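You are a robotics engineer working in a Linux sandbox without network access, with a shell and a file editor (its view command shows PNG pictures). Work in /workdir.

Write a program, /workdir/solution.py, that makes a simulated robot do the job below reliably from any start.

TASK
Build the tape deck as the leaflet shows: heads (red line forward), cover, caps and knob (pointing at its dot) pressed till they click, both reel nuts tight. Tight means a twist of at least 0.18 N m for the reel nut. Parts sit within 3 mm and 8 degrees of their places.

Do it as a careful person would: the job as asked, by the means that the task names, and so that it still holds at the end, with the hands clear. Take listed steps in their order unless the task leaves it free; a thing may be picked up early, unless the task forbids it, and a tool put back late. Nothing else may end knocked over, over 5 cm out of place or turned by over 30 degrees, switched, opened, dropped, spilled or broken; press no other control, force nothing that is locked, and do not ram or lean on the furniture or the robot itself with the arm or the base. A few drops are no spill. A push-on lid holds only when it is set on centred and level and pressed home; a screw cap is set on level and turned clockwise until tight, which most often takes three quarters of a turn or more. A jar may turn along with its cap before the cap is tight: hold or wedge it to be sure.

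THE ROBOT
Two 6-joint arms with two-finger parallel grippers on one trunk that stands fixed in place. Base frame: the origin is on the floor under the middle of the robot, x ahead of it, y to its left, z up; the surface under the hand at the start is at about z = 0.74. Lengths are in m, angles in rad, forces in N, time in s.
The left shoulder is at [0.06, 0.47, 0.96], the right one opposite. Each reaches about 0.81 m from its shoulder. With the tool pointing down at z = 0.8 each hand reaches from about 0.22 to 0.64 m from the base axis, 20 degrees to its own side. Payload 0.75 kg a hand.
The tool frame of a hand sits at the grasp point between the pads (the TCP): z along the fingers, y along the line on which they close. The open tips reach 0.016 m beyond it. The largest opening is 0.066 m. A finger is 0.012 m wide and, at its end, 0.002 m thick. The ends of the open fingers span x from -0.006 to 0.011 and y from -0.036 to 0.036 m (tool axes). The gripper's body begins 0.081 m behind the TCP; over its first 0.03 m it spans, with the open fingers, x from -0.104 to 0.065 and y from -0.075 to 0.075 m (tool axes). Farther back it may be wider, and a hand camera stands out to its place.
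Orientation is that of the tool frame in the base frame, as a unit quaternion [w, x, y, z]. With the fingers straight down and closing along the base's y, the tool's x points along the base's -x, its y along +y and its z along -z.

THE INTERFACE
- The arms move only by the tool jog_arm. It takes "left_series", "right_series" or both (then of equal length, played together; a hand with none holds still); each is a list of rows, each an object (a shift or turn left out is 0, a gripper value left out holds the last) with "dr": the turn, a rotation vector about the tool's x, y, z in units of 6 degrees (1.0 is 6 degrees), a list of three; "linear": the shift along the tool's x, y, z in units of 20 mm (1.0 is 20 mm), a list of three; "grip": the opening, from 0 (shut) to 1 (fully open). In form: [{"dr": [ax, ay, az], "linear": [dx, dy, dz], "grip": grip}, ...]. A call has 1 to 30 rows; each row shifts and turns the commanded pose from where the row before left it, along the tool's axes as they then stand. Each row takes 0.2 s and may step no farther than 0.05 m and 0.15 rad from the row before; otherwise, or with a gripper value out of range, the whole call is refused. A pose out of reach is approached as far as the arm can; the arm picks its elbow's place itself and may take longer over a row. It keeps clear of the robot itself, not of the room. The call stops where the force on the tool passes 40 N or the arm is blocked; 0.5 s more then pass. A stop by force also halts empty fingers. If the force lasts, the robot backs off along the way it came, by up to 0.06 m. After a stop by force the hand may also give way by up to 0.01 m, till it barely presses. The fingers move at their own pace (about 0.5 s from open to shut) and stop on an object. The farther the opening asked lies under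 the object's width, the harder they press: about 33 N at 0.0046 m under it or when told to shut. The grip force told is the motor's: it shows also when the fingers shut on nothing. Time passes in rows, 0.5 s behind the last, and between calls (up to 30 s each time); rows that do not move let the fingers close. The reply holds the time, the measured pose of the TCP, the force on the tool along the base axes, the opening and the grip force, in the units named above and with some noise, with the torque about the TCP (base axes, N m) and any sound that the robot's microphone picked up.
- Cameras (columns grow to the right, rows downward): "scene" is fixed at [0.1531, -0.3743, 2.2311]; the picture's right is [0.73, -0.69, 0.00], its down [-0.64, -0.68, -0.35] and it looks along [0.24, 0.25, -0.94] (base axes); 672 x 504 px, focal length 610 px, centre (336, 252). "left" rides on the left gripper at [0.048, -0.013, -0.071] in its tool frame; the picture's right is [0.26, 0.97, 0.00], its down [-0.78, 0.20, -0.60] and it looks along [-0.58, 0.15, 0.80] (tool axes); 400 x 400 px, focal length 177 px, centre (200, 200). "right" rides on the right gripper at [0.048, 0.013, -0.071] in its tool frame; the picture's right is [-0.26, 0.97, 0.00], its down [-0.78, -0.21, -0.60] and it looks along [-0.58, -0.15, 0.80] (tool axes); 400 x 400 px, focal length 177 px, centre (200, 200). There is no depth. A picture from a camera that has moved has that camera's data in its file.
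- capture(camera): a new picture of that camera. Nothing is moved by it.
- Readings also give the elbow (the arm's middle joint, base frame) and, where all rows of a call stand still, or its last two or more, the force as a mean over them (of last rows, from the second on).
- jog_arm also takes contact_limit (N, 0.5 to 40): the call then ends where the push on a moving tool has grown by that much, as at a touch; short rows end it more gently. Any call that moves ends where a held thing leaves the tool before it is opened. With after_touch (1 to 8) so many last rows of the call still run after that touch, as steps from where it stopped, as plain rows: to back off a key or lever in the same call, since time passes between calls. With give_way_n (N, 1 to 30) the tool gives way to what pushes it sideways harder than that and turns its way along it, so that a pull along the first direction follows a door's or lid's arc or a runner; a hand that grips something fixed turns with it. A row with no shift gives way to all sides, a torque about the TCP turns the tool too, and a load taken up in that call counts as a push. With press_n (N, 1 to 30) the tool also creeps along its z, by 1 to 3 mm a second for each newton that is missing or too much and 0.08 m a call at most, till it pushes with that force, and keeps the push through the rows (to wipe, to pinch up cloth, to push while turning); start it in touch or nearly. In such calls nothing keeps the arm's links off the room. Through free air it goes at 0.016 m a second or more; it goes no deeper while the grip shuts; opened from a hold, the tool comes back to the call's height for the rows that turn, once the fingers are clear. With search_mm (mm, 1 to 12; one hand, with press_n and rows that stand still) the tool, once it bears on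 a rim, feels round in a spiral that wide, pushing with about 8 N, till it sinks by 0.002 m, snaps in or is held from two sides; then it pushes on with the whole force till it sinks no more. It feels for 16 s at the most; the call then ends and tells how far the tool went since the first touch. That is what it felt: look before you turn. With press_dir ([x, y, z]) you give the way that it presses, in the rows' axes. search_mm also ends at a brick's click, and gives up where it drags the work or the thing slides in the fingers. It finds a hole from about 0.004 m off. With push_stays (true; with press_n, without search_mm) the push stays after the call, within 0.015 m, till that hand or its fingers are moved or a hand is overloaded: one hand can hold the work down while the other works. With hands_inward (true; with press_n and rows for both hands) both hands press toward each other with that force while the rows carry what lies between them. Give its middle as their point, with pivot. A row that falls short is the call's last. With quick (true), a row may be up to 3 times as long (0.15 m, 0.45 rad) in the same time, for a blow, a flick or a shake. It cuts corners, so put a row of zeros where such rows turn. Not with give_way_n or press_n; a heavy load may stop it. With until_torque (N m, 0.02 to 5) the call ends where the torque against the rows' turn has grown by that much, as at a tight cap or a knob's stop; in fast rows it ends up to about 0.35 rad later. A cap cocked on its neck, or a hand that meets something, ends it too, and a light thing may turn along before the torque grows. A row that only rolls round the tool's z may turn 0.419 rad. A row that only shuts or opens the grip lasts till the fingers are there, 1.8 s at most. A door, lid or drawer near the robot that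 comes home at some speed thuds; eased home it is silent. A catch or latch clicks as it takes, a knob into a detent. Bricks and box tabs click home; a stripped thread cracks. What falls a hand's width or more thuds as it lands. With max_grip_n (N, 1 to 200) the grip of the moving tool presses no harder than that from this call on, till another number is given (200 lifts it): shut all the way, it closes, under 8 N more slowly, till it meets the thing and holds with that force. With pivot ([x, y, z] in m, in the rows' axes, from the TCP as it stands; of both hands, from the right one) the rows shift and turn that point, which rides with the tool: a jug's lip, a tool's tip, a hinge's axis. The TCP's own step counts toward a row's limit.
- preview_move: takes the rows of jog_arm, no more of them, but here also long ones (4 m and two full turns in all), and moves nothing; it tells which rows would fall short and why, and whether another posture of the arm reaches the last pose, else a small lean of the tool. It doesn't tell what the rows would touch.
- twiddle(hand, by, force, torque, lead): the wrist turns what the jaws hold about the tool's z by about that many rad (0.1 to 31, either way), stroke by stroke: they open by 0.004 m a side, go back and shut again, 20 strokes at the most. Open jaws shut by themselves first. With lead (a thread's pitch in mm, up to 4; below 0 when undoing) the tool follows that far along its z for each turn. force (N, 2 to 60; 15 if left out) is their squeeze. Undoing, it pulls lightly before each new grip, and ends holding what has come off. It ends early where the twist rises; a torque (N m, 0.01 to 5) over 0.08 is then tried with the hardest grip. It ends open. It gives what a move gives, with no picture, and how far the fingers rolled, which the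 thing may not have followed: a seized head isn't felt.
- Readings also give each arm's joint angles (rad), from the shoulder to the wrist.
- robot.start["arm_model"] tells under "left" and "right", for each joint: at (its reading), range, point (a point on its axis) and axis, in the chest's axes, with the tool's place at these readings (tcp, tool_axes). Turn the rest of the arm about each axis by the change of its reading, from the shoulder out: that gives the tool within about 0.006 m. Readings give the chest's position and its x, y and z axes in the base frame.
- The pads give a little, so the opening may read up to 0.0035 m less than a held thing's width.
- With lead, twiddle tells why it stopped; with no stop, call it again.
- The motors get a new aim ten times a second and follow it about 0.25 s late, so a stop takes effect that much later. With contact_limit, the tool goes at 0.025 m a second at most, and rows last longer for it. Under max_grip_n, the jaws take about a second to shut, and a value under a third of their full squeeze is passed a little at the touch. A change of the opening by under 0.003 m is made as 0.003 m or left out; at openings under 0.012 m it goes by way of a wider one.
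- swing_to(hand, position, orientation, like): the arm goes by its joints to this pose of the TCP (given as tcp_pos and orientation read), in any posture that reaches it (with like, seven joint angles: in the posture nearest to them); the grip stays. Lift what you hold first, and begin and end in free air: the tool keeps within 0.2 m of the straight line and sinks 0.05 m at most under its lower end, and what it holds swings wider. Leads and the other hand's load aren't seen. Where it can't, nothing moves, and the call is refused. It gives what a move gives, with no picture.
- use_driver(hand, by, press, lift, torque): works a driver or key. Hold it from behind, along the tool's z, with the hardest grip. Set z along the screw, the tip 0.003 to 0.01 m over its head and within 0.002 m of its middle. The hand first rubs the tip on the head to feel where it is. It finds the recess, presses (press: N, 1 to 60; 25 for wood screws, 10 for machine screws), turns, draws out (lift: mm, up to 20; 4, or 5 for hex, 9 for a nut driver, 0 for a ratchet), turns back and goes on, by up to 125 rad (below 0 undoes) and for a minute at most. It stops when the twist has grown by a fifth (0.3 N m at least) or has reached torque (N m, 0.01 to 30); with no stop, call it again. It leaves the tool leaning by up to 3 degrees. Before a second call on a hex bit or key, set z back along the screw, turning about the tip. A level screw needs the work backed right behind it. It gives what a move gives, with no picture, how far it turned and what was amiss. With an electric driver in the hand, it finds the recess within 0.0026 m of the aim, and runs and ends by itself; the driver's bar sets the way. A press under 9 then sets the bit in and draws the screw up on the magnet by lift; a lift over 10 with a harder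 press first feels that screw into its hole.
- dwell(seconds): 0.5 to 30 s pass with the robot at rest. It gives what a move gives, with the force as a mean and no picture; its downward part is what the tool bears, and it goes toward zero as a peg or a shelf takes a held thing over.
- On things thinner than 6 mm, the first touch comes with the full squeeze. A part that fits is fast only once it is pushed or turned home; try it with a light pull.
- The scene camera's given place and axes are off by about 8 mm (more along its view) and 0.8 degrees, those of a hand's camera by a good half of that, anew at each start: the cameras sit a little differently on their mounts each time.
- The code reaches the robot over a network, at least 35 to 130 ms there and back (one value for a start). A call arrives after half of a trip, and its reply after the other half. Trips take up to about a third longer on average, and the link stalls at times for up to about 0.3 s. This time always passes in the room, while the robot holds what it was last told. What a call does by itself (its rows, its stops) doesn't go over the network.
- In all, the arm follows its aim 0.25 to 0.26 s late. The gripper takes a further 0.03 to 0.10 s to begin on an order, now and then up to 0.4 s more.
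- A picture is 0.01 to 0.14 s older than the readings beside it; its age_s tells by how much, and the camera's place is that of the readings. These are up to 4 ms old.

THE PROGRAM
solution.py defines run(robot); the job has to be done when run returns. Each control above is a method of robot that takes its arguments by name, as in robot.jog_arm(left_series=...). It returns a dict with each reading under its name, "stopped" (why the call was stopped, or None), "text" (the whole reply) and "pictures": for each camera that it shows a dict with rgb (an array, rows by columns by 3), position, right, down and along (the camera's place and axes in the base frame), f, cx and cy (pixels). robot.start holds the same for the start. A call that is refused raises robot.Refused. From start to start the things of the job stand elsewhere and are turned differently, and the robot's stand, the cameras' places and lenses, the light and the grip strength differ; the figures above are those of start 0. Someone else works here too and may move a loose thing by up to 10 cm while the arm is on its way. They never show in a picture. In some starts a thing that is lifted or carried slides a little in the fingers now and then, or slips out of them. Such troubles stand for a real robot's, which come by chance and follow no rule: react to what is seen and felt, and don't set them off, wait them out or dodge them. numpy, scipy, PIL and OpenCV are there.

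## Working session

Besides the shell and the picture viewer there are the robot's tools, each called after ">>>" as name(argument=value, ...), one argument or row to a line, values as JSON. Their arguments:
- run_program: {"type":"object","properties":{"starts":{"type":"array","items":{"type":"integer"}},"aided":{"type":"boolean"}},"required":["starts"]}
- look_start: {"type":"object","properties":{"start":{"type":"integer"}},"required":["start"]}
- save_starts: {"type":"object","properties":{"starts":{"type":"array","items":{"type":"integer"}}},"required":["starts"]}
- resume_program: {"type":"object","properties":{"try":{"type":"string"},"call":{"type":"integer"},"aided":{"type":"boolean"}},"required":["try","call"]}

Start 0 reads:
clock: 0.0
left_tcp_pos: [0.3848, 0.264, 1.067]
left_orientation: [-0.009, 0.002, 1.0, 0.005]
left_force: [-0.6, -0.9, 0.2]
left_ft_torque: [0.0, 0.0, -0.04]
left_gripper_width: 0.0659
left_grip_force: 0.1
left_joint angles: [0.565, 0.099, 0.0, 1.422, 0.0, 1.641, 0.56]
left_elbow: [0.1349, 0.4219, 1.253]
right_tcp_pos: [0.3489, -0.0382, 0.9819]
right_orientation: [-0.007, -0.003, 1.0, -0.011]
right_force: [-0.1, -0.5, 0.1]
right_ft_torque: [-0.03, -0.02, 0.03]
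right_gripper_width: 0.0659
right_grip_force: 0.1
right_joint angles: [0.981, 0.63, 0.0, 0.894, 0.0, 1.644, 0.974]
right_elbow: [0.1849, -0.283, 1.1671]
chest position: [0.0002, -0.0001, 0.96]
chest axes: [[1.0, -0.0002, 0.0], [0.0002, 1.0, 0.0], [0.0, 0.0, 1.0]]
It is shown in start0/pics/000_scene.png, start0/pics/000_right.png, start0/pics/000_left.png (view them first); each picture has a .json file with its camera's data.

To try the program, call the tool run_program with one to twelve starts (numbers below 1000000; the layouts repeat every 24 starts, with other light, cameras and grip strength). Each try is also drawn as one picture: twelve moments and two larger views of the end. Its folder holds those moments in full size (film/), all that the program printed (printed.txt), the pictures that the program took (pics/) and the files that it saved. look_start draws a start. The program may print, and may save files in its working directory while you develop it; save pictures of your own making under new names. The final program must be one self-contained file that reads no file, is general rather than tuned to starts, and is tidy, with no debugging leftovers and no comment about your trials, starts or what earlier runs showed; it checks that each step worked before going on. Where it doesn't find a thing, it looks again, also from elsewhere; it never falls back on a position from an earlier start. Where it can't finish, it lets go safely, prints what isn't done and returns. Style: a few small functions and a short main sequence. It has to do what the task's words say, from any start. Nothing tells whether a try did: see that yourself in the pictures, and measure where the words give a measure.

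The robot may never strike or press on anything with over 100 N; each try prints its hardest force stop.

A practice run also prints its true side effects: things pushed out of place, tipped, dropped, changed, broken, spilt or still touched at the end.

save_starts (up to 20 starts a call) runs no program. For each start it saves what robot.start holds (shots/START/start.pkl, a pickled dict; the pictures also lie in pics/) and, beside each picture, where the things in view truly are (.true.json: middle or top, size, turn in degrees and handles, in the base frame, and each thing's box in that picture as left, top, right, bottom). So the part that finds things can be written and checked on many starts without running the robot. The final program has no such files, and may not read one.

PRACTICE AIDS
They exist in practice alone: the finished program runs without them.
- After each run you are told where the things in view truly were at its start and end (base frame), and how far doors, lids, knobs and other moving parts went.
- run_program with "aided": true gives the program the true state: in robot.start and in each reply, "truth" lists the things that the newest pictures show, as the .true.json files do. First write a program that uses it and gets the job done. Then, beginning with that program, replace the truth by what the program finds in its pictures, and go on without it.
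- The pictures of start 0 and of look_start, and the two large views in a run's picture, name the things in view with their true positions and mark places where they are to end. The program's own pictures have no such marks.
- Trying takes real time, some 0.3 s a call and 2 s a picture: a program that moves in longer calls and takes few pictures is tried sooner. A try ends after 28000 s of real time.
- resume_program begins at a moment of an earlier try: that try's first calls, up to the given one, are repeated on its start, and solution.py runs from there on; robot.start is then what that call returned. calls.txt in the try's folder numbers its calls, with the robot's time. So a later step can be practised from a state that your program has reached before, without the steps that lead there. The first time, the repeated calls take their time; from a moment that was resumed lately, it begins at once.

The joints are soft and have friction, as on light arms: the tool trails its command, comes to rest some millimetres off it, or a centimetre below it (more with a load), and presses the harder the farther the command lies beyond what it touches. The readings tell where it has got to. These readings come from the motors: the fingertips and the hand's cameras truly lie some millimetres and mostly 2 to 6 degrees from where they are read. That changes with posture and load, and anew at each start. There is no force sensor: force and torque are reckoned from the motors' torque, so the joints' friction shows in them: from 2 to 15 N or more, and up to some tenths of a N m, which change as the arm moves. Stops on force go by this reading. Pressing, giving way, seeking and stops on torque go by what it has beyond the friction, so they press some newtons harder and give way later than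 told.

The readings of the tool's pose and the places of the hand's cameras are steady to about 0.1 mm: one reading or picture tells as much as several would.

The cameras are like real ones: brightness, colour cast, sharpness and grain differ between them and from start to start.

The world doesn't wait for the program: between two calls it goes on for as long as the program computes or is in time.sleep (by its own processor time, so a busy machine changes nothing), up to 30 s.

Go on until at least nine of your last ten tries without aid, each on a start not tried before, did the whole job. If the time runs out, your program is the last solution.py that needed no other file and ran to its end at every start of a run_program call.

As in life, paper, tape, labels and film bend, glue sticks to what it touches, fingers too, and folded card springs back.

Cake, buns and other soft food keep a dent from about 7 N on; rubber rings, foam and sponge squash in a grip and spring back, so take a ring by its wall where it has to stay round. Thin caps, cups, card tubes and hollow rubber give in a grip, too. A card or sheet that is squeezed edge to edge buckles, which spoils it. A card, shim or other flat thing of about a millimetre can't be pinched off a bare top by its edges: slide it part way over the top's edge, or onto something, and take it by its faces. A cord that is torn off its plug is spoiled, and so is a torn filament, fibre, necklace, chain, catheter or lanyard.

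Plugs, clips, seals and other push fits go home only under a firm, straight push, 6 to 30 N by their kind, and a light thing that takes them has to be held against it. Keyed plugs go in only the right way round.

```bash
cd /workdir; ls -laR . | head -50; cat start0/pics/*.json; nproc; free -g
```

```text
.:
total 16
drwxr-xr-x  4 agent agent 4096 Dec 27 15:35 .
drwxr-xr-x 22 root  root  4096 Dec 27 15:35 ..
drwxr-xr-x  2 agent agent 4096 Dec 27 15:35 pics
drwxr-xr-x  3 agent agent 4096 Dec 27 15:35 start0

./pics:
total 8
drwxr-xr-x 2 agent agent 4096 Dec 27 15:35 .
drwxr-xr-x 4 agent agent 4096 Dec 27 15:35 ..

./start0:
total 12
drwxr-xr-x 3 agent agent 4096 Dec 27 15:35 .
drwxr-xr-x 4 agent agent 4096 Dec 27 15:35 ..
drwxr-xr-x 2 agent agent 4096 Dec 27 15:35 pics

./start0/pics:
total 1044
drwxr-xr-x 2 agent agent   4096 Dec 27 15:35 .
drwxr-xr-x 3 agent agent   4096 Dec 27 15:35 ..
-rw-r--r-- 1 agent agent    195 Jan  1  1970 000_left.json
-rw-r--r-- 1 agent agent 250756 Jan  1  1970 000_left.png
-rw-r--r-- 1 agent agent    198 Jan  1  1970 000_right.json
-rw-r--r-- 1 agent agent 220510 Jan  1  1970 000_right.png
-rw-r--r-- 1 agent agent    199 Jan  1  1970 000_scene.json
-rw-r--r-- 1 agent agent 570001 Jan  1  1970 000_scene.png
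{"position": [0.3385, 0.2506, 1.1395], "right": [-0.252, 0.9676, 0.0164], "down": [0.7869, 0.195, 0.5855], "along": [0.5633, 0.1603, -0.8105], "f": 176.6, "cx": 200.0, "cy": 200.0, "age_s": 0.05}{"position": [0.3013, -0.023, 1.0536], "right": [0.2491, 0.9682, -0.0219], "down": [0.785, -0.1886, 0.5902], "along": [0.5673, -0.1642, -0.807], "f": 176.6, "cx": 200.0, "cy": 200.0, "age_s": 0.049}{"position": [0.1531, -0.3743, 2.2311], "right": [0.7284, -0.6852, 0.0], "down": [-0.6423, -0.6828, -0.3482], "along": [0.2386, 0.2536, -0.9374], "f": 610.0, "cx": 336.0, "cy": 252.0, "age_s": 0.027}2
               total        used        free      shared  buff/cache   available
Mem:               3           0           3           0           0           3
Swap:              0           0           0
```

View /workdir/start0/pics/000_scene.png

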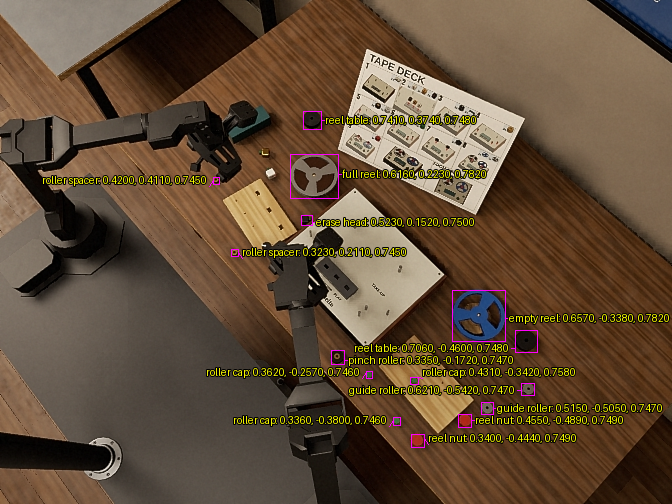

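View /workdir/start0/pics/000_right.png

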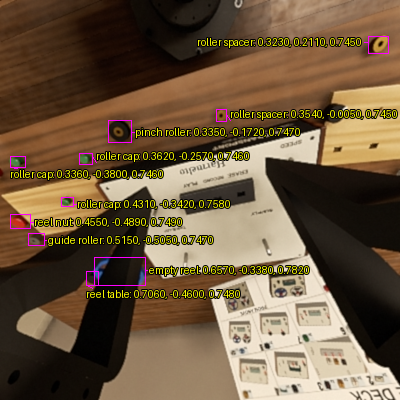

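View /workdir/start0/pics/000_left.png

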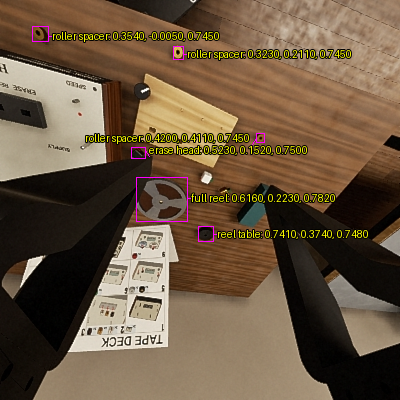

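>>> save_starts(
  starts=[0,1,2,3,4,5,6,7,8,9,10,11,12,13,14,15,16,17,18,19],
)

```text
shots/0: start.pkl, pics/000_scene.true.json, pics/000_right.true.json, pics/000_left.true.json
shots/1: start.pkl, pics/000_scene.true.json, pics/000_right.true.json, pics/000_left.true.json
shots/2: start.pkl, pics/000_scene.true.json, pics/000_right.true.json, pics/000_left.true.json
shots/3: start.pkl, pics/000_scene.true.json, pics/000_right.true.json, pics/000_left.true.json
shots/4: start.pkl, pics/000_scene.true.json, pics/000_right.true.json, pics/000_left.true.json
shots/5: start.pkl, pics/000_scene.true.json, pics/000_right.true.json, pics/000_left.true.json
shots/6: start.pkl, pics/000_scene.true.json, pics/000_right.true.json, pics/000_left.true.json
shots/7: start.pkl, pics/000_scene.true.json, pics/000_right.true.json, pics/000_left.true.json
shots/8: start.pkl, pics/000_scene.true.json, pics/000_right.true.json, pics/000_left.true.json
shots/9: start.pkl, pics/000_scene.true.json, pics/000_right.true.json, pics/000_left.true.json
shots/10: start.pkl, pics/000_scene.true.json, pics/000_right.true.json, pics/000_left.true.json
shots/11: start.pkl, pics/000_scene.true.json, pics/000_right.true.json, pics/000_left.true.json
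shots/12: start.pkl, pics/000_scene.true.json, pics/000_right.true.json, pics/000_left.true.json
shots/13: start.pkl, pics/000_scene.true.json, pics/000_right.true.json, pics/000_left.true.json
shots/14: start.pkl, pics/000_scene.true.json, pics/000_right.true.json, pics/000_left.true.json
shots/15: start.pkl, pics/000_scene.true.json, pics/000_right.true.json, pics/000_left.true.json
shots/16: start.pkl, pics/000_scene.true.json, pics/000_right.true.json, pics/000_left.true.json
shots/17: start.pkl, pics/000_scene.true.json, pics/000_right.true.json, pics/000_left.true.json
shots/18: start.pkl, pics/000_scene.true.json, pics/000_right.true.json, pics/000_left.true.json
shots/19: start.pkl, pics/000_scene.true.json, pics/000_right.true.json, pics/000_left.true.json
```

```bash
cd /workdir; ls -R shots | head -30; ls pics | head; cat shots/0/*scene*.true.json 2>/dev/null || find . -name "*.true.json" | head
```

```text
shots:
0
1
10
11
12
13
14
15
16
17
18
19
2
3
4
5
6
7
8
9

shots/0:
pics
start.pkl

shots/0/pics:
000_left.json
000_left.png
000_left.true.json
./shots/3/pics/000_scene.true.json
./shots/3/pics/000_right.true.json
./shots/3/pics/000_left.true.json
./shots/8/pics/000_scene.true.json
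./shots/8/pics/000_right.true.json
./shots/8/pics/000_left.true.json
./shots/5/pics/000_scene.true.json
./shots/5/pics/000_right.true.json
./shots/5/pics/000_left.true.json
./shots/17/pics/000_scene.true.json
```

```bash
cd /workdir; cat shots/0/pics/000_scene.true.json; echo; python3 -c "
import pickle
d=pickle.load(open('shots/0/start.pkl','rb'))
for k,v in d.items():
    if k=='pictures':
        for c,p in v.items(): print(c,{a:(b if a!='rgb' else b.shape) for a,b in p.items()})
    else: print(k,':',v)
"
```

```text
{"time_s": 0.0, "things": [{"name": "reel table", "centre": [0.741, 0.374, 0.748], "size": [0.05, 0.05, 0.016], "yaw": -113.0, "tilt": 0, "foot_top_z": [0.74, 0.756], "box": [303, 111, 321, 129]}, {"name": "full reel", "centre": [0.616, 0.223, 0.782], "size": [0.127, 0.127, 0.012], "yaw": -111.0, "tilt": 0, "foot_top_z": [0.776, 0.788], "box": [290, 154, 338, 198]}, {"name": "reel table", "centre": [0.706, -0.46, 0.748], "size": [0.05, 0.05, 0.016], "yaw": 24.0, "tilt": 0, "foot_top_z": [0.74, 0.756], "box": [515, 330, 537, 352]}, {"name": "empty reel", "centre": [0.657, -0.338, 0.782], "size": [0.127, 0.127, 0.012], "yaw": -74.0, "tilt": 0, "foot_top_z": [0.776, 0.788], "box": [452, 290, 505, 341]}, {"name": "roller spacer", "centre": [0.42, 0.411, 0.745], "size": [0.016, 0.016, 0.01], "yaw": 127.0, "tilt": 0, "foot_top_z": [0.74, 0.75], "box": [213, 177, 219, 184]}, {"name": "guide roller", "centre": [0.515, -0.505, 0.747], "size": [0.026, 0.026, 0.014], "yaw": 16.0, "tilt": 0, "foot_top_z": [0.74, 0.754], "box": [481, 402, 493, 414]}, {"name": "roller spacer", "centre": [0.323, 0.211, 0.745], "size": [0.016, 0.016, 0.01], "yaw": 29.0, "tilt": 0, "foot_top_z": [0.74, 0.75], "box": [231, 249, 238, 256]}, {"name": "guide roller", "centre": [0.621, -0.542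, 0.747], "size": [0.026, 0.026, 0.014], "yaw": 34.0, "tilt": 0, "foot_top_z": [0.74, 0.754], "box": [521, 383, 534, 395]}, {"name": "roller spacer", "centre": [0.354, -0.005, 0.745], "size": [0.016, 0.016, 0.01], "yaw": -122.0, "tilt": 0, "foot_top_z": [0.74, 0.75]}, {"name": "pinch roller", "centre": [0.335, -0.172, 0.747], "size": [0.032, 0.032, 0.014], "yaw": 154.0, "tilt": 0, "foot_top_z": [0.74, 0.754], "box": [331, 350, 344, 364]}, {"name": "reel nut", "centre": [0.34, -0.444, 0.749], "size": [0.028, 0.028, 0.018], "yaw": 143.0, "tilt": 0, "foot_top_z": [0.74, 0.758], "box": [411, 434, 424, 447]}, {"name": "reel nut", "centre": [0.455, -0.489, 0.749], "size": [0.028, 0.028, 0.018], "yaw": -178.0, "tilt": 0, "foot_top_z": [0.74, 0.758], "box": [458, 414, 471, 427]}, {"name": "roller cap", "centre": [0.362, -0.257, 0.746], "size": [0.016, 0.016, 0.013], "yaw": -94.0, "tilt": 0, "foot_top_z": [0.74, 0.753], "box": [366, 371, 372, 378]}, {"name": "roller cap", "centre": [0.431, -0.342, 0.758], "size": [0.016, 0.016, 0.013], "yaw": 74.0, "tilt": 0, "foot_top_z": [0.752, 0.765], "box": [410, 377, 418, 384]}, {"name": "roller cap", "centre": [0.336, -0.38, 0.746], "size": [0.016, 0.016, 0.013], "yaw": -114.0, "tilt": 0, "foot_top_z": [0.74, 0.753], "box": [393, 417, 400, 425]}, {"name": "erase head", "centre": [0.523, 0.152, 0.75], "size": [0.02, 0.022, 0.028], "yaw": -35.0, "tilt": 90, "foot_top_z": [0.74, 0.76], "box": [301, 215, 312, 225]}]}
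stopped : None
text : clock: 0.0
left_tcp_pos: [0.3848, 0.264, 1.067]
left_orientation: [-0.009, 0.002, 1.0, 0.005]
left_force: [-0.6, -0.9, 0.2]
left_ft_torque: [0.0, 0.0, -0.04]
left_gripper_width: 0.0659
left_grip_force: 0.1
left_joint angles: [0.565, 0.099, 0.0, 1.422, 0.0, 1.641, 0.56]
left_elbow: [0.1349, 0.4219, 1.253]
right_tcp_pos: [0.3489, -0.0382, 0.9819]
right_orientation: [-0.007, -0.003, 1.0, -0.011]
right_force: [-0.1, -0.5, 0.1]
right_ft_torque: [-0.03, -0.02, 0.03]
right_gripper_width: 0.0659
right_grip_force: 0.1
right_joint angles: [0.981, 0.63, 0.0, 0.894, 0.0, 1.644, 0.974]
right_elbow: [0.1849, -0.283, 1.1671]
chest position: [0.0002, -0.0001, 0.96]
chest axes: [[1.0, -0.0002, 0.0], [0.0002, 1.0, 0.0], [0.0, 0.0, 1.0]]
clock : 0.0
left_tcp_pos : [0.3848, 0.264, 1.067]
left_orientation : [-0.009, 0.002, 1.0, 0.005]
left_force : [-0.6, -0.9, 0.2]
left_ft_torque : [0.0, 0.0, -0.04]
left_gripper_width : 0.0659
left_grip_force : 0.1
left_joint angles : [0.565, 0.099, 0.0, 1.422, 0.0, 1.641, 0.56]
left_elbow : [0.1349, 0.4219, 1.253]
right_tcp_pos : [0.3489, -0.0382, 0.9819]
right_orientation : [-0.007, -0.003, 1.0, -0.011]
right_force : [-0.1, -0.5, 0.1]
right_ft_torque : [-0.03, -0.02, 0.03]
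right_gripper_width : 0.0659
right_grip_force : 0.1
right_joint angles : [0.981, 0.63, 0.0, 0.894, 0.0, 1.644, 0.974]
right_elbow : [0.1849, -0.283, 1.1671]
chest position : [0.0002, -0.0001, 0.96]
chest axes : [[1.0, -0.0002, 0.0], [0.0002, 1.0, 0.0], [0.0, 0.0, 1.0]]
scene {'position': array([ 0.1531, -0.3743,  2.2311]), 'right': array([ 0.7284, -0.6852,  0.    ]), 'down': array([-0.6423, -0.6828, -0.3482]), 'along': array([ 0.2386,  0.2536, -0.9374]), 'f': 610.0, 'cx': 336.0, 'cy': 252.0, 'age_s': 0.027, 'rgb': (504, 672, 3)}
right {'position': array([ 0.3013, -0.023 ,  1.0536]), 'right': array([ 0.2491,  0.9682, -0.0219]), 'down': array([ 0.785 , -0.1886,  0.5902]), 'along': array([ 0.5673, -0.1642, -0.807 ]), 'f': 176.6, 'cx': 200.0, 'cy': 200.0, 'age_s': 0.049, 'rgb': (400, 400, 3)}
left {'position': array([0.3385, 0.2506, 1.1395]), 'right': array([-0.252 ,  0.9676,  0.0164]), 'down': array([0.7869, 0.195 , 0.5855]), 'along': array([ 0.5633,  0.1603, -0.8105]), 'f': 176.6, 'cx': 200.0, 'cy': 200.0, 'age_s': 0.05, 'rgb': (400, 400, 3)}
arm_model : {'left': {'at': [0.56514, 0.09983, 0.0, 1.42314, 0.0007, 1.64026, 0.56077], 'range': [[-3.05433, 3.05433], [-1.81514, 1.22173], [0.0, 0.0], [0.03491, 3.10669], [-3.05433, 3.05433], [-1.8326, 2.19911], [-3.05433, 3.05433]], 'point': [[0.06, 0.47, -0.048], [0.06, 0.47, 0.0], [0.06, 0.47, 0.0], [0.1353, 0.4223, 0.2926], [0.304, 0.3153, 0.3021], [0.3884, 0.2618, 0.3069], [0.3864, 0.2629, 0.2022]], 'axis': [[0.0, 0.0, -1.0], [0.5355, 0.8445, 0.0], [0.0, 0.0, 0.0], [0.5355, 0.8445, 0.0], [-0.8435, 0.5349, -0.0478], [0.5356, 0.8445, -0.0007], [0.0186, -0.011, 0.9998]], 'slides': [False, False, False, False, False, False, False], 'tcp': [0.3847, 0.264, 0.1072], 'tool_axes': [[-0.9998, 0.0036, 0.0178], [0.0038, 0.9999, 0.0109], [-0.0178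, 0.011, -0.9998]]}, 'right': {'at': [0.98122, 0.63006, 0.0, 0.89308, 0.00017, 1.64323, 0.9732], 'range': [[-3.05433, 3.05433], [-1.81514, 1.22173], [0.0, 0.0], [0.03491, 3.10669], [-3.05433, 3.05433], [-1.8326, 2.19911], [-3.05433, 3.05433]], 'point': [[0.06, -0.47, -0.0481], [0.06, -0.47, 0.0], [0.06, -0.47, 0.0], [0.185, -0.2831, 0.2073], [0.2961, -0.117, 0.2168], [0.3516, -0.034, 0.2216], [0.3502, -0.0362, 0.1169]], 'axis': [[0.0, 0.0, 1.0], [-0.8312, 0.556, 0.0], [0.0, 0.0, 0.0], [-0.8312, 0.556, 0.0], [0.5553, 0.8303, 0.0476], [-0.8312, 0.556, 0.0002], [-0.014, -0.0205, -0.9997]], 'slides': [False, False, False, False, False, False, False], 'tcp': [0.3489, -0.0381, 0.0219], 'tool_axes': [[-0.9999, -0.0071, 0.0133], [-0.0074, 0.9998, -0.0204], [-0.0132, -0.0205, -0.9997]]}}
```

>>> save_starts(
  starts=[20,21,22,23],
)

```text
shots/20: start.pkl, pics/000_scene.true.json, pics/000_right.true.json, pics/000_left.true.json
shots/21: start.pkl, pics/000_scene.true.json, pics/000_right.true.json, pics/000_left.true.json
shots/22: start.pkl, pics/000_scene.true.json, pics/000_right.true.json, pics/000_left.true.json
shots/23: start.pkl, pics/000_scene.true.json, pics/000_right.true.json, pics/000_left.true.json
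```

```bash
cd /workdir; python3 -c "
import json
for s in range(4):
  seen={}
  for c in ['scene','left','right']:
    d=json.load(open(f'shots/{s}/pics/000_{c}.true.json'))
    print(s,c,[k for k in d if k!='things'])
    for t in d['things']:
        seen[(t['name'],tuple(t.get('centre',[])))]={k:v for k,v in t.items() if k not in('name','box')}
  for k,v in sorted(seen.items()): print(k[0],v)
"
python3 -c "
from PIL import Image
im=Image.open('/workdir/shots/0/pics/000_scene.png');print(im.size)
im.crop((330,40,535,225)).resize((1230,1110),Image.LANCZOS).save('/tmp/a.png')
im.crop((200,100,560,460)).resize((1260,1260),Image.LANCZOS).save('/tmp/b.png')
"
```

```text
0 scene ['time_s']
0 left ['time_s']
0 right ['time_s']
empty reel {'centre': [0.657, -0.338, 0.782], 'size': [0.127, 0.127, 0.012], 'yaw': -74.0, 'tilt': 0, 'foot_top_z': [0.776, 0.788]}
erase head {'centre': [0.523, 0.152, 0.75], 'size': [0.02, 0.022, 0.028], 'yaw': -35.0, 'tilt': 90, 'foot_top_z': [0.74, 0.76]}
full reel {'centre': [0.616, 0.223, 0.782], 'size': [0.127, 0.127, 0.012], 'yaw': -111.0, 'tilt': 0, 'foot_top_z': [0.776, 0.788]}
guide roller {'centre': [0.515, -0.505, 0.747], 'size': [0.026, 0.026, 0.014], 'yaw': 16.0, 'tilt': 0, 'foot_top_z': [0.74, 0.754]}
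guide roller {'centre': [0.621, -0.542, 0.747], 'size': [0.026, 0.026, 0.014], 'yaw': 34.0, 'tilt': 0, 'foot_top_z': [0.74, 0.754]}
pinch roller {'centre': [0.335, -0.172, 0.747], 'size': [0.032, 0.032, 0.014], 'yaw': 154.0, 'tilt': 0, 'foot_top_z': [0.74, 0.754]}
reel nut {'centre': [0.34, -0.444, 0.749], 'size': [0.028, 0.028, 0.018], 'yaw': 143.0, 'tilt': 0, 'foot_top_z': [0.74, 0.758]}
reel nut {'centre': [0.455, -0.489, 0.749], 'size': [0.028, 0.028, 0.018], 'yaw': -178.0, 'tilt': 0, 'foot_top_z': [0.74, 0.758]}
reel table {'centre': [0.706, -0.46, 0.748], 'size': [0.05, 0.05, 0.016], 'yaw': 24.0, 'tilt': 0, 'foot_top_z': [0.74, 0.756]}
reel table {'centre': [0.741, 0.374, 0.748], 'size': [0.05, 0.05, 0.016], 'yaw': -113.0, 'tilt': 0, 'foot_top_z': [0.74, 0.756]}
roller cap {'centre': [0.336, -0.38, 0.746], 'size': [0.016, 0.016, 0.013], 'yaw': -114.0, 'tilt': 0, 'foot_top_z': [0.74, 0.753]}
roller cap {'centre': [0.362, -0.257, 0.746], 'size': [0.016, 0.016, 0.013], 'yaw': -94.0, 'tilt': 0, 'foot_top_z': [0.74, 0.753]}
roller cap {'centre': [0.431, -0.342, 0.758], 'size': [0.016, 0.016, 0.013], 'yaw': 74.0, 'tilt': 0, 'foot_top_z': [0.752, 0.765]}
roller spacer {'centre': [0.323, 0.211, 0.745], 'size': [0.016, 0.016, 0.01], 'yaw': 29.0, 'tilt': 0, 'foot_top_z': [0.74, 0.75]}
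roller spacer {'centre': [0.354, -0.005, 0.745], 'size': [0.016, 0.016, 0.01], 'yaw': -122.0, 'tilt': 0, 'foot_top_z': [0.74, 0.75]}
roller spacer {'centre': [0.42, 0.411, 0.745], 'size': [0.016, 0.016, 0.01], 'yaw': 127.0, 'tilt': 0, 'foot_top_z': [0.74, 0.75]}
1 scene ['time_s']
1 left ['time_s']
1 right ['time_s']
empty reel {'centre': [0.633, -0.529, 0.782], 'size': [0.127, 0.127, 0.012], 'yaw': -44.0, 'tilt': 0, 'foot_top_z': [0.776, 0.788]}
erase head {'centre': [0.495, 0.052, 0.758], 'size': [0.02, 0.022, 0.028], 'yaw': -90.0, 'tilt': 0, 'foot_top_z': [0.744, 0.772]}
full reel {'centre': [0.651, 0.084, 0.782], 'size': [0.127, 0.127, 0.012], 'yaw': -100.0, 'tilt': 0, 'foot_top_z': [0.776, 0.788]}
guide roller {'centre': [0.32, -0.363, 0.747], 'size': [0.026, 0.026, 0.014], 'yaw': -38.0, 'tilt': 0, 'foot_top_z': [0.74, 0.754]}
guide roller {'centre': [0.322, -0.56, 0.747], 'size': [0.026, 0.026, 0.014], 'yaw': -18.0, 'tilt': 0, 'foot_top_z': [0.74, 0.754]}
pinch roller {'centre': [0.566, -0.414, 0.747], 'size': [0.032, 0.032, 0.014], 'yaw': -79.0, 'tilt': 0, 'foot_top_z': [0.74, 0.754]}
reel nut {'centre': [0.395, -0.633, 0.755], 'size': [0.028, 0.028, 0.018], 'yaw': -119.0, 'tilt': 35, 'foot_top_z': [0.737, 0.773]}
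reel nut {'centre': [0.501, -0.657, 0.754], 'size': [0.028, 0.028, 0.018], 'yaw': 176.0, 'tilt': 86, 'foot_top_z': [0.735, 0.772]}
reel table {'centre': [0.514, 0.316, 0.748], 'size': [0.05, 0.05, 0.016], 'yaw': 149.0, 'tilt': 0, 'foot_top_z': [0.74, 0.756]}
reel table {'centre': [0.63, -0.673, 0.748], 'size': [0.05, 0.05, 0.016], 'yaw': 99.0, 'tilt': 0, 'foot_top_z': [0.74, 0.756]}
roller cap {'centre': [0.348, -0.43, 0.746], 'size': [0.016, 0.016, 0.013], 'yaw': -135.0, 'tilt': 0, 'foot_top_z': [0.74, 0.753]}
roller cap {'centre': [0.369, -0.511, 0.746], 'size': [0.016, 0.016, 0.013], 'yaw': 91.0, 'tilt': 0, 'foot_top_z': [0.74, 0.753]}
roller cap {'centre': [0.413, -0.432, 0.758], 'size': [0.016, 0.016, 0.013], 'yaw': 32.0, 'tilt': 0, 'foot_top_z': [0.752, 0.765]}
roller spacer {'centre': [0.326, 0.082, 0.745], 'size': [0.016, 0.016, 0.01], 'yaw': -132.0, 'tilt': 0, 'foot_top_z': [0.74, 0.75]}
roller spacer {'centre': [0.505, -0.008, 0.745], 'size': [0.016, 0.016, 0.01], 'yaw': -149.0, 'tilt': 180, 'foot_top_z': [0.74, 0.75]}
roller spacer {'centre': [0.548, 0.148, 0.745], 'size': [0.016, 0.016, 0.01], 'yaw': 111.0, 'tilt': 180, 'foot_top_z': [0.74, 0.75]}
2 scene ['time_s']
2 left ['time_s']
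2 right ['time_s']
empty reel {'centre': [0.716, -0.311, 0.782], 'size': [0.127, 0.127, 0.012], 'yaw': -60.0, 'tilt': 0, 'foot_top_z': [0.776, 0.788]}
erase head {'centre': [0.465, 0.23, 0.758], 'size': [0.02, 0.022, 0.028], 'yaw': -96.0, 'tilt': 0, 'foot_top_z': [0.744, 0.772]}
full reel {'centre': [0.753, 0.284, 0.782], 'size': [0.127, 0.127, 0.012], 'yaw': -99.0, 'tilt': 0, 'foot_top_z': [0.776, 0.788]}
guide roller {'centre': [0.377, -0.03, 0.747], 'size': [0.026, 0.026, 0.014], 'yaw': 54.0, 'tilt': 0, 'foot_top_z': [0.74, 0.754]}
guide roller {'centre': [0.701, -0.208, 0.747], 'size': [0.026, 0.026, 0.014], 'yaw': -115.0, 'tilt': 0, 'foot_top_z': [0.74, 0.754]}
pinch roller {'centre': [0.645, -0.516, 0.747], 'size': [0.032, 0.032, 0.014], 'yaw': 138.0, 'tilt': 0, 'foot_top_z': [0.74, 0.754]}
reel nut {'centre': [0.472, -0.455, 0.749], 'size': [0.028, 0.028, 0.018], 'yaw': -113.0, 'tilt': 0, 'foot_top_z': [0.74, 0.758]}
reel nut {'centre': [0.532, -0.504, 0.749], 'size': [0.028, 0.028, 0.018], 'yaw': -162.0, 'tilt': 0, 'foot_top_z': [0.74, 0.758]}
reel table {'centre': [0.689, -0.449, 0.748], 'size': [0.05, 0.05, 0.016], 'yaw': -106.0, 'tilt': 0, 'foot_top_z': [0.74, 0.756]}
reel table {'centre': [0.745, 0.431, 0.748], 'size': [0.05, 0.05, 0.016], 'yaw': -26.0, 'tilt': 0, 'foot_top_z': [0.74, 0.756]}
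roller cap {'centre': [0.387, -0.289, 0.746], 'size': [0.016, 0.016, 0.013], 'yaw': 178.0, 'tilt': 0, 'foot_top_z': [0.74, 0.753]}
roller cap {'centre': [0.481, -0.319, 0.758], 'size': [0.016, 0.016, 0.013], 'yaw': -165.0, 'tilt': 0, 'foot_top_z': [0.752, 0.765]}
roller cap {'centre': [0.488, -0.285, 0.758], 'size': [0.016, 0.016, 0.013], 'yaw': -171.0, 'tilt': 0, 'foot_top_z': [0.752, 0.765]}
roller spacer {'centre': [0.381, 0.196, 0.747], 'size': [0.016, 0.016, 0.01], 'yaw': 173.0, 'tilt': 90, 'foot_top_z': [0.737, 0.758]}
roller spacer {'centre': [0.5, 0.305, 0.757], 'size': [0.016, 0.016, 0.01], 'yaw': 159.0, 'tilt': 0, 'foot_top_z': [0.752, 0.762]}
roller spacer {'centre': [0.601, 0.458, 0.745], 'size': [0.016, 0.016, 0.01], 'yaw': -34.0, 'tilt': 0, 'foot_top_z': [0.74, 0.75]}
3 scene ['time_s']
3 left ['time_s']
3 right ['time_s']
empty reel {'centre': [0.501, -0.393, 0.782], 'size': [0.127, 0.127, 0.012], 'yaw': -50.0, 'tilt': 0, 'foot_top_z': [0.776, 0.788]}
erase head {'centre': [0.439, 0.191, 0.75], 'size': [0.02, 0.022, 0.028], 'yaw': 33.0, 'tilt': 90, 'foot_top_z': [0.74, 0.76]}
full reel {'centre': [0.515, 0.185, 0.782], 'size': [0.127, 0.127, 0.012], 'yaw': -115.0, 'tilt': 0, 'foot_top_z': [0.776, 0.788]}
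guide roller {'centre': [0.265, -0.489, 0.747], 'size': [0.026, 0.026, 0.014], 'yaw': -5.0, 'tilt': 0, 'foot_top_z': [0.74, 0.754]}
guide roller {'centre': [0.598, -0.195, 0.747], 'size': [0.026, 0.026, 0.014], 'yaw': -178.0, 'tilt': 0, 'foot_top_z': [0.74, 0.754]}
pinch roller {'centre': [0.411, -0.324, 0.759], 'size': [0.032, 0.032, 0.014], 'yaw': -116.0, 'tilt': 0, 'foot_top_z': [0.752, 0.766]}
record head {'centre': [0.378, 0.266, 0.758], 'size': [0.02, 0.022, 0.028], 'yaw': -88.0, 'tilt': 0, 'foot_top_z': [0.744, 0.772]}
reel nut {'centre': [0.233, -0.438, 0.749], 'size': [0.028, 0.028, 0.018], 'yaw': -175.0, 'tilt': 0, 'foot_top_z': [0.74, 0.758]}
reel table {'centre': [0.617, -0.497, 0.748], 'size': [0.05, 0.05, 0.016], 'yaw': 166.0, 'tilt': 0, 'foot_top_z': [0.74, 0.756]}
reel table {'centre': [0.673, 0.21, 0.748], 'size': [0.05, 0.05, 0.016], 'yaw': 75.0, 'tilt': 0, 'foot_top_z': [0.74, 0.756]}
roller cap {'centre': [0.234, -0.373, 0.746], 'size': [0.016, 0.016, 0.013], 'yaw': 1.0, 'tilt': 0, 'foot_top_z': [0.74, 0.753]}
roller cap {'centre': [0.246, -0.295, 0.746], 'size': [0.016, 0.016, 0.013], 'yaw': 178.0, 'tilt': 0, 'foot_top_z': [0.74, 0.753]}
roller cap {'centre': [0.306, -0.368, 0.758], 'size': [0.016, 0.016, 0.013], 'yaw': -115.0, 'tilt': 0, 'foot_top_z': [0.752, 0.765]}
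roller spacer {'centre': [0.249, -0.044, 0.745], 'size': [0.016, 0.016, 0.01], 'yaw': 59.0, 'tilt': 0, 'foot_top_z': [0.74, 0.75]}
roller spacer {'centre': [0.267, 0.21, 0.745], 'size': [0.016, 0.016, 0.01], 'yaw': -16.0, 'tilt': 0, 'foot_top_z': [0.74, 0.75]}
roller spacer {'centre': [0.577, 0.33, 0.745], 'size': [0.016, 0.016, 0.01], 'yaw': 148.0, 'tilt': 0, 'foot_top_z': [0.74, 0.75]}
(672, 504)
```

View /tmp/a.png

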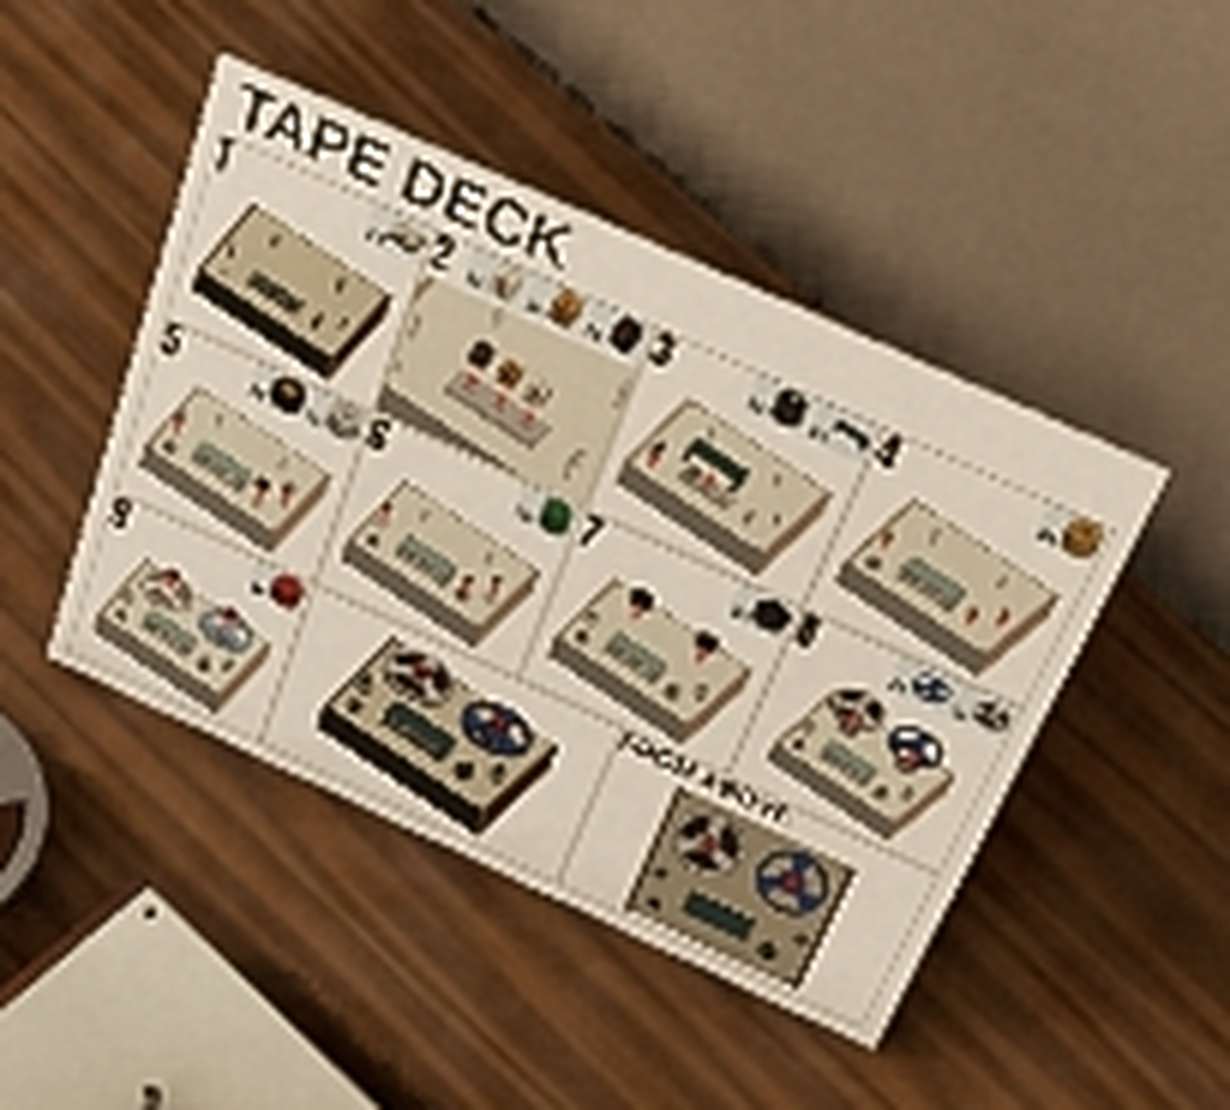

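View /tmp/b.png

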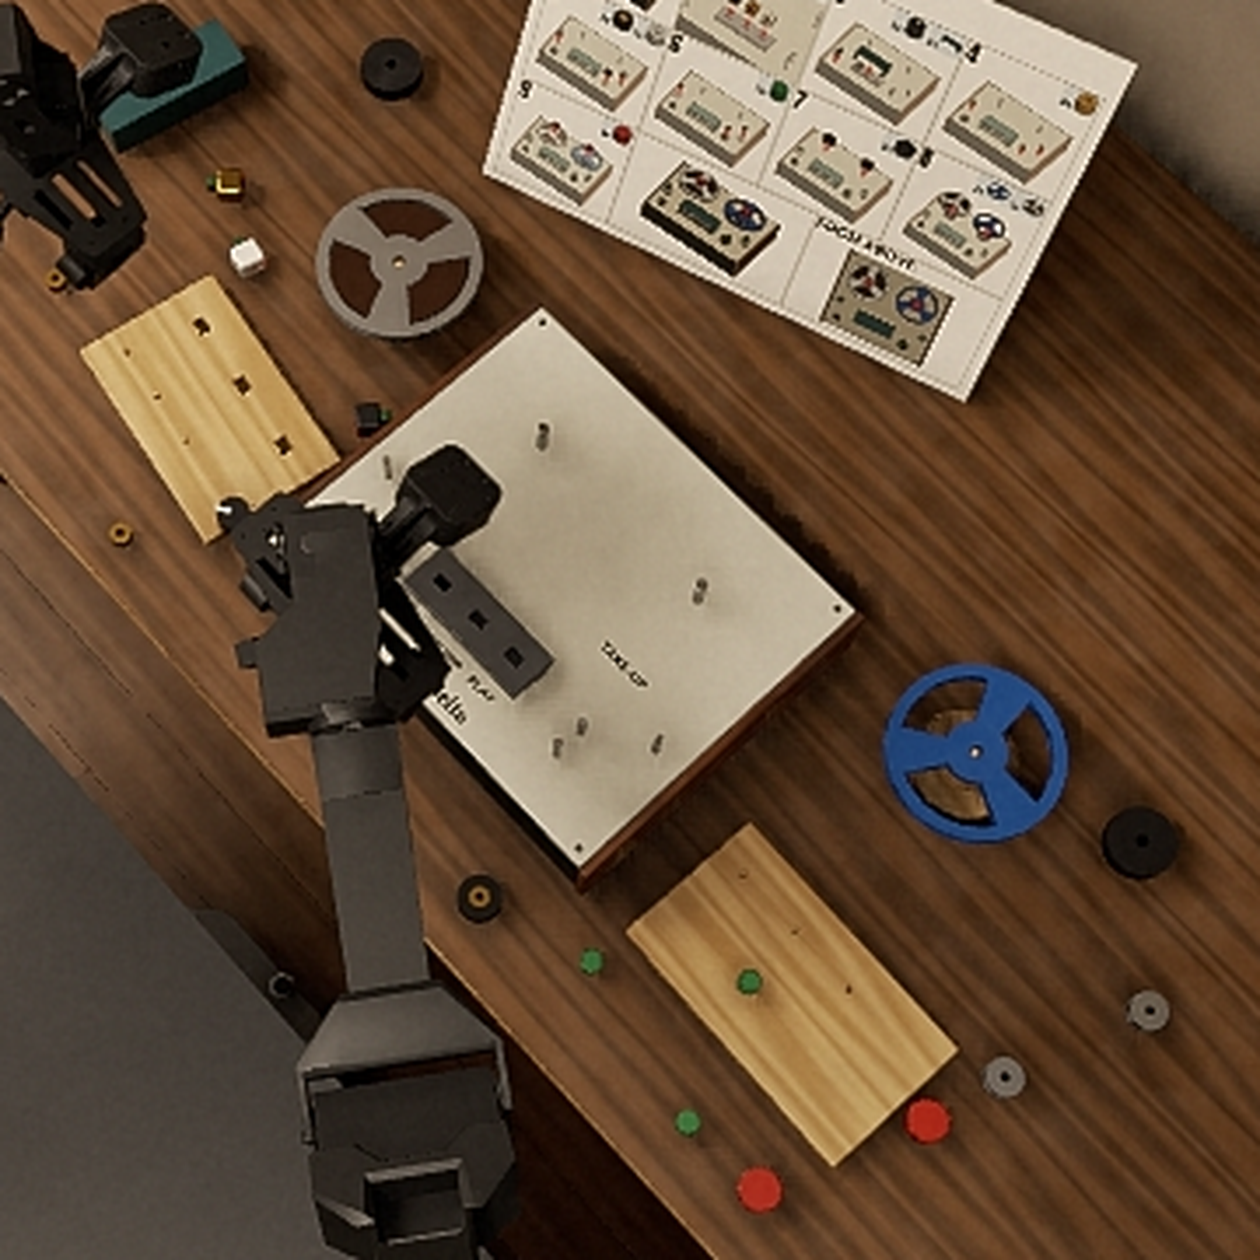

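```bash
cd /workdir; python3 -c "
import json
from collections import Counter
for s in range(24):
  seen={}
  for c in ['scene','left','right']:
    d=json.load(open(f'shots/{s}/pics/000_{c}.true.json'))
    for t in d['things']:
        seen[(t['name'],tuple(t.get('centre',[])))]=t
  print(s,len(seen),' | '.join(f\"{k[0]} {v['centre']} t{v['tilt']}\" for k,v in sorted(seen.items()) if v['tilt']!=0 or k[0] not in ('roller cap','roller spacer','reel table','guide roller','pinch roller','reel nut','full reel','empty reel')))
"
python3 -c "
from PIL import Image
for k in range(4):
  W=Image.new('RGB',(672*3,504*2))
  for i in range(6):
    W.paste(Image.open(f'/workdir/shots/{k*6+i}/pics/000_scene.png'),(672*(i%3),504*(i//3)))
  W.save(f'/tmp/m{k}.png')
"
```

```text
0 16 erase head [0.523, 0.152, 0.75] t90
1 16 erase head [0.495, 0.052, 0.758] t0 | reel nut [0.395, -0.633, 0.755] t35 | reel nut [0.501, -0.657, 0.754] t86 | roller spacer [0.505, -0.008, 0.745] t180 | roller spacer [0.548, 0.148, 0.745] t180
2 16 erase head [0.465, 0.23, 0.758] t0 | roller spacer [0.381, 0.196, 0.747] t90
3 16 erase head [0.439, 0.191, 0.75] t90 | record head [0.378, 0.266, 0.758] t0
4 16 erase head [0.419, 0.045, 0.75] t90
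5 16 erase head [0.441, 0.073, 0.75] t90 | guide roller [0.446, -0.449, 0.753] t32
6 16 erase head [0.446, 0.075, 0.75] t90
7 16 erase head [0.483, 0.236, 0.75] t90
8 16 erase head [0.378, 0.085, 0.758] t0
9 16 erase head [0.528, 0.108, 0.75] t90 | roller spacer [0.447, 0.217, 0.745] t180
10 16 erase head [0.505, 0.068, 0.75] t90
11 16 erase head [0.549, 0.006, 0.75] t90 | pinch roller [0.539, -0.607, 0.755] t42
12 16 erase head [0.463, 0.216, 0.758] t0 | pinch roller [0.375, -0.379, 0.753] t25
13 16 erase head [0.379, 0.063, 0.758] t0
14 16 erase head [0.432, 0.237, 0.75] t90 | record head [0.605, 0.313, 0.75] t90 | reel nut [0.379, -0.431, 0.754] t90 | roller spacer [0.377, 0.286, 0.747] t90
15 16 erase head [0.501, 0.161, 0.75] t90
16 16 erase head [0.619, 0.086, 0.75] t90 | guide roller [0.33, -0.402, 0.753] t34 | reel nut [0.396, -0.599, 0.754] t86
17 16 erase head [0.524, 0.155, 0.75] t90
18 16 erase head [0.382, 0.146, 0.758] t0 | guide roller [0.304, -0.382, 0.752] t30 | reel nut [0.438, -0.526, 0.756] t46
19 16 erase head [0.524, 0.04, 0.75] t90 | pinch roller [0.48, -0.565, 0.754] t33
20 16 erase head [0.482, 0.046, 0.758] t0
21 16 erase head [0.526, 0.105, 0.75] t90
22 16 erase head [0.458, 0.212, 0.758] t0
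23 16 erase head [0.544, 0.124, 0.75] t90 | guide roller [0.522, -0.372, 0.753] t37 | record head [0.56, 0.272, 0.75] t90 | reel nut [0.422, -0.536, 0.754] t86
```

View /tmp/m0.png

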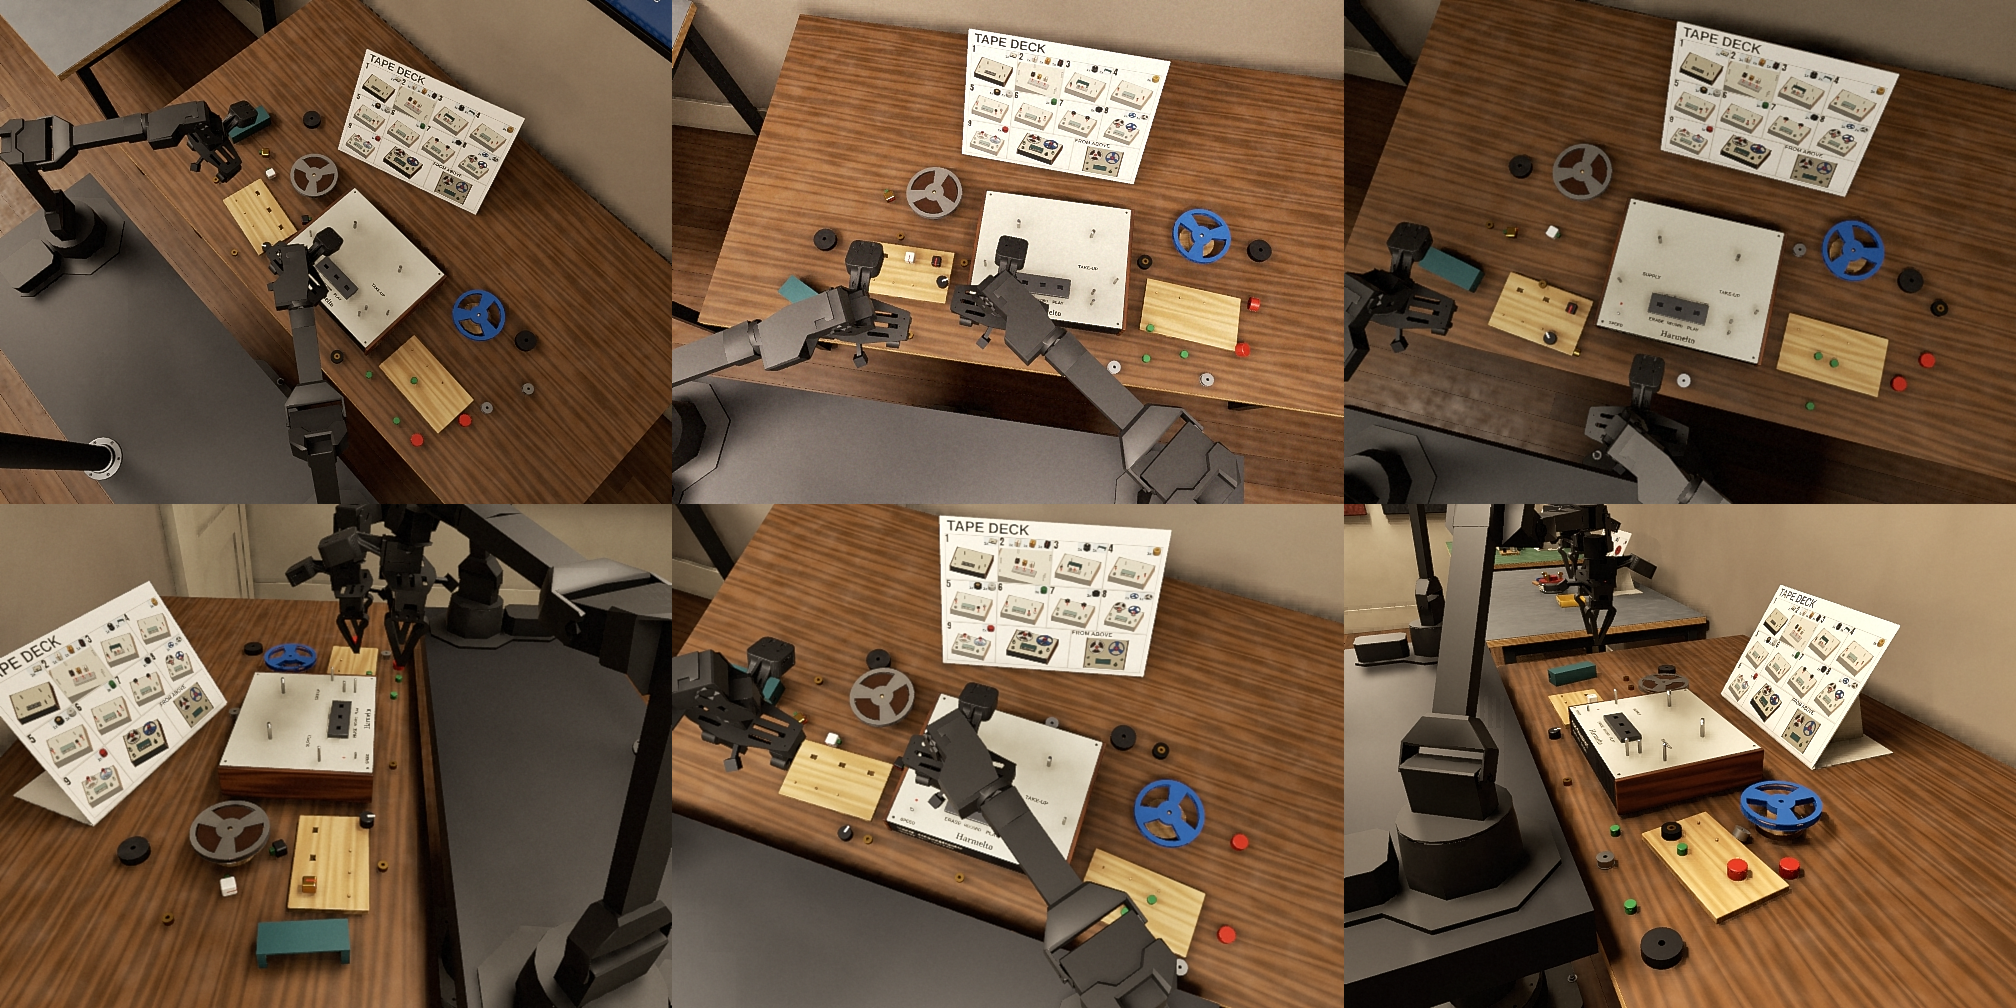

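>>> look_start(
  start=1,
)

```text
clock: 0.0
left_tcp_pos: [0.2744, 0.093, 1.0639]
left_orientation: [-0.006, 0.001, 1.0, 0.01]
left_force: [-0.4, 0.0, -0.2]
left_ft_torque: [-0.03, -0.05, 0.0]
left_gripper_width: 0.0659
left_grip_force: 0.1
left_joint angles: [1.052, 0.279, 0.0, 1.187, 0.002, 1.7, 1.051]
left_elbow: [0.1288, 0.3479, 1.232]
right_tcp_pos: [0.3315, -0.1195, 1.0062]
right_orientation: [-0.007, -0.002, 1.0, -0.009]
right_force: [-0.5, 0.0, 0.0]
right_ft_torque: [0.03, -0.01, 0.02]
right_gripper_width: 0.0659
right_grip_force: 0.1
right_joint angles: [0.911, 0.311, 0.0, 1.332, 0.0, 1.522, 0.908]
right_elbow: [0.151, -0.3531, 1.2269]
chest position: [-0.0, -0.0001, 0.96]
chest axes: [[1.0, -0.0002, 0.0], [0.0002, 1.0, 0.0], [0.0, 0.0, 1.0]]
pictures: runs/003_start1/pics/000_scene.png, runs/003_start1/pics/000_right.png, runs/003_start1/pics/000_left.png
```

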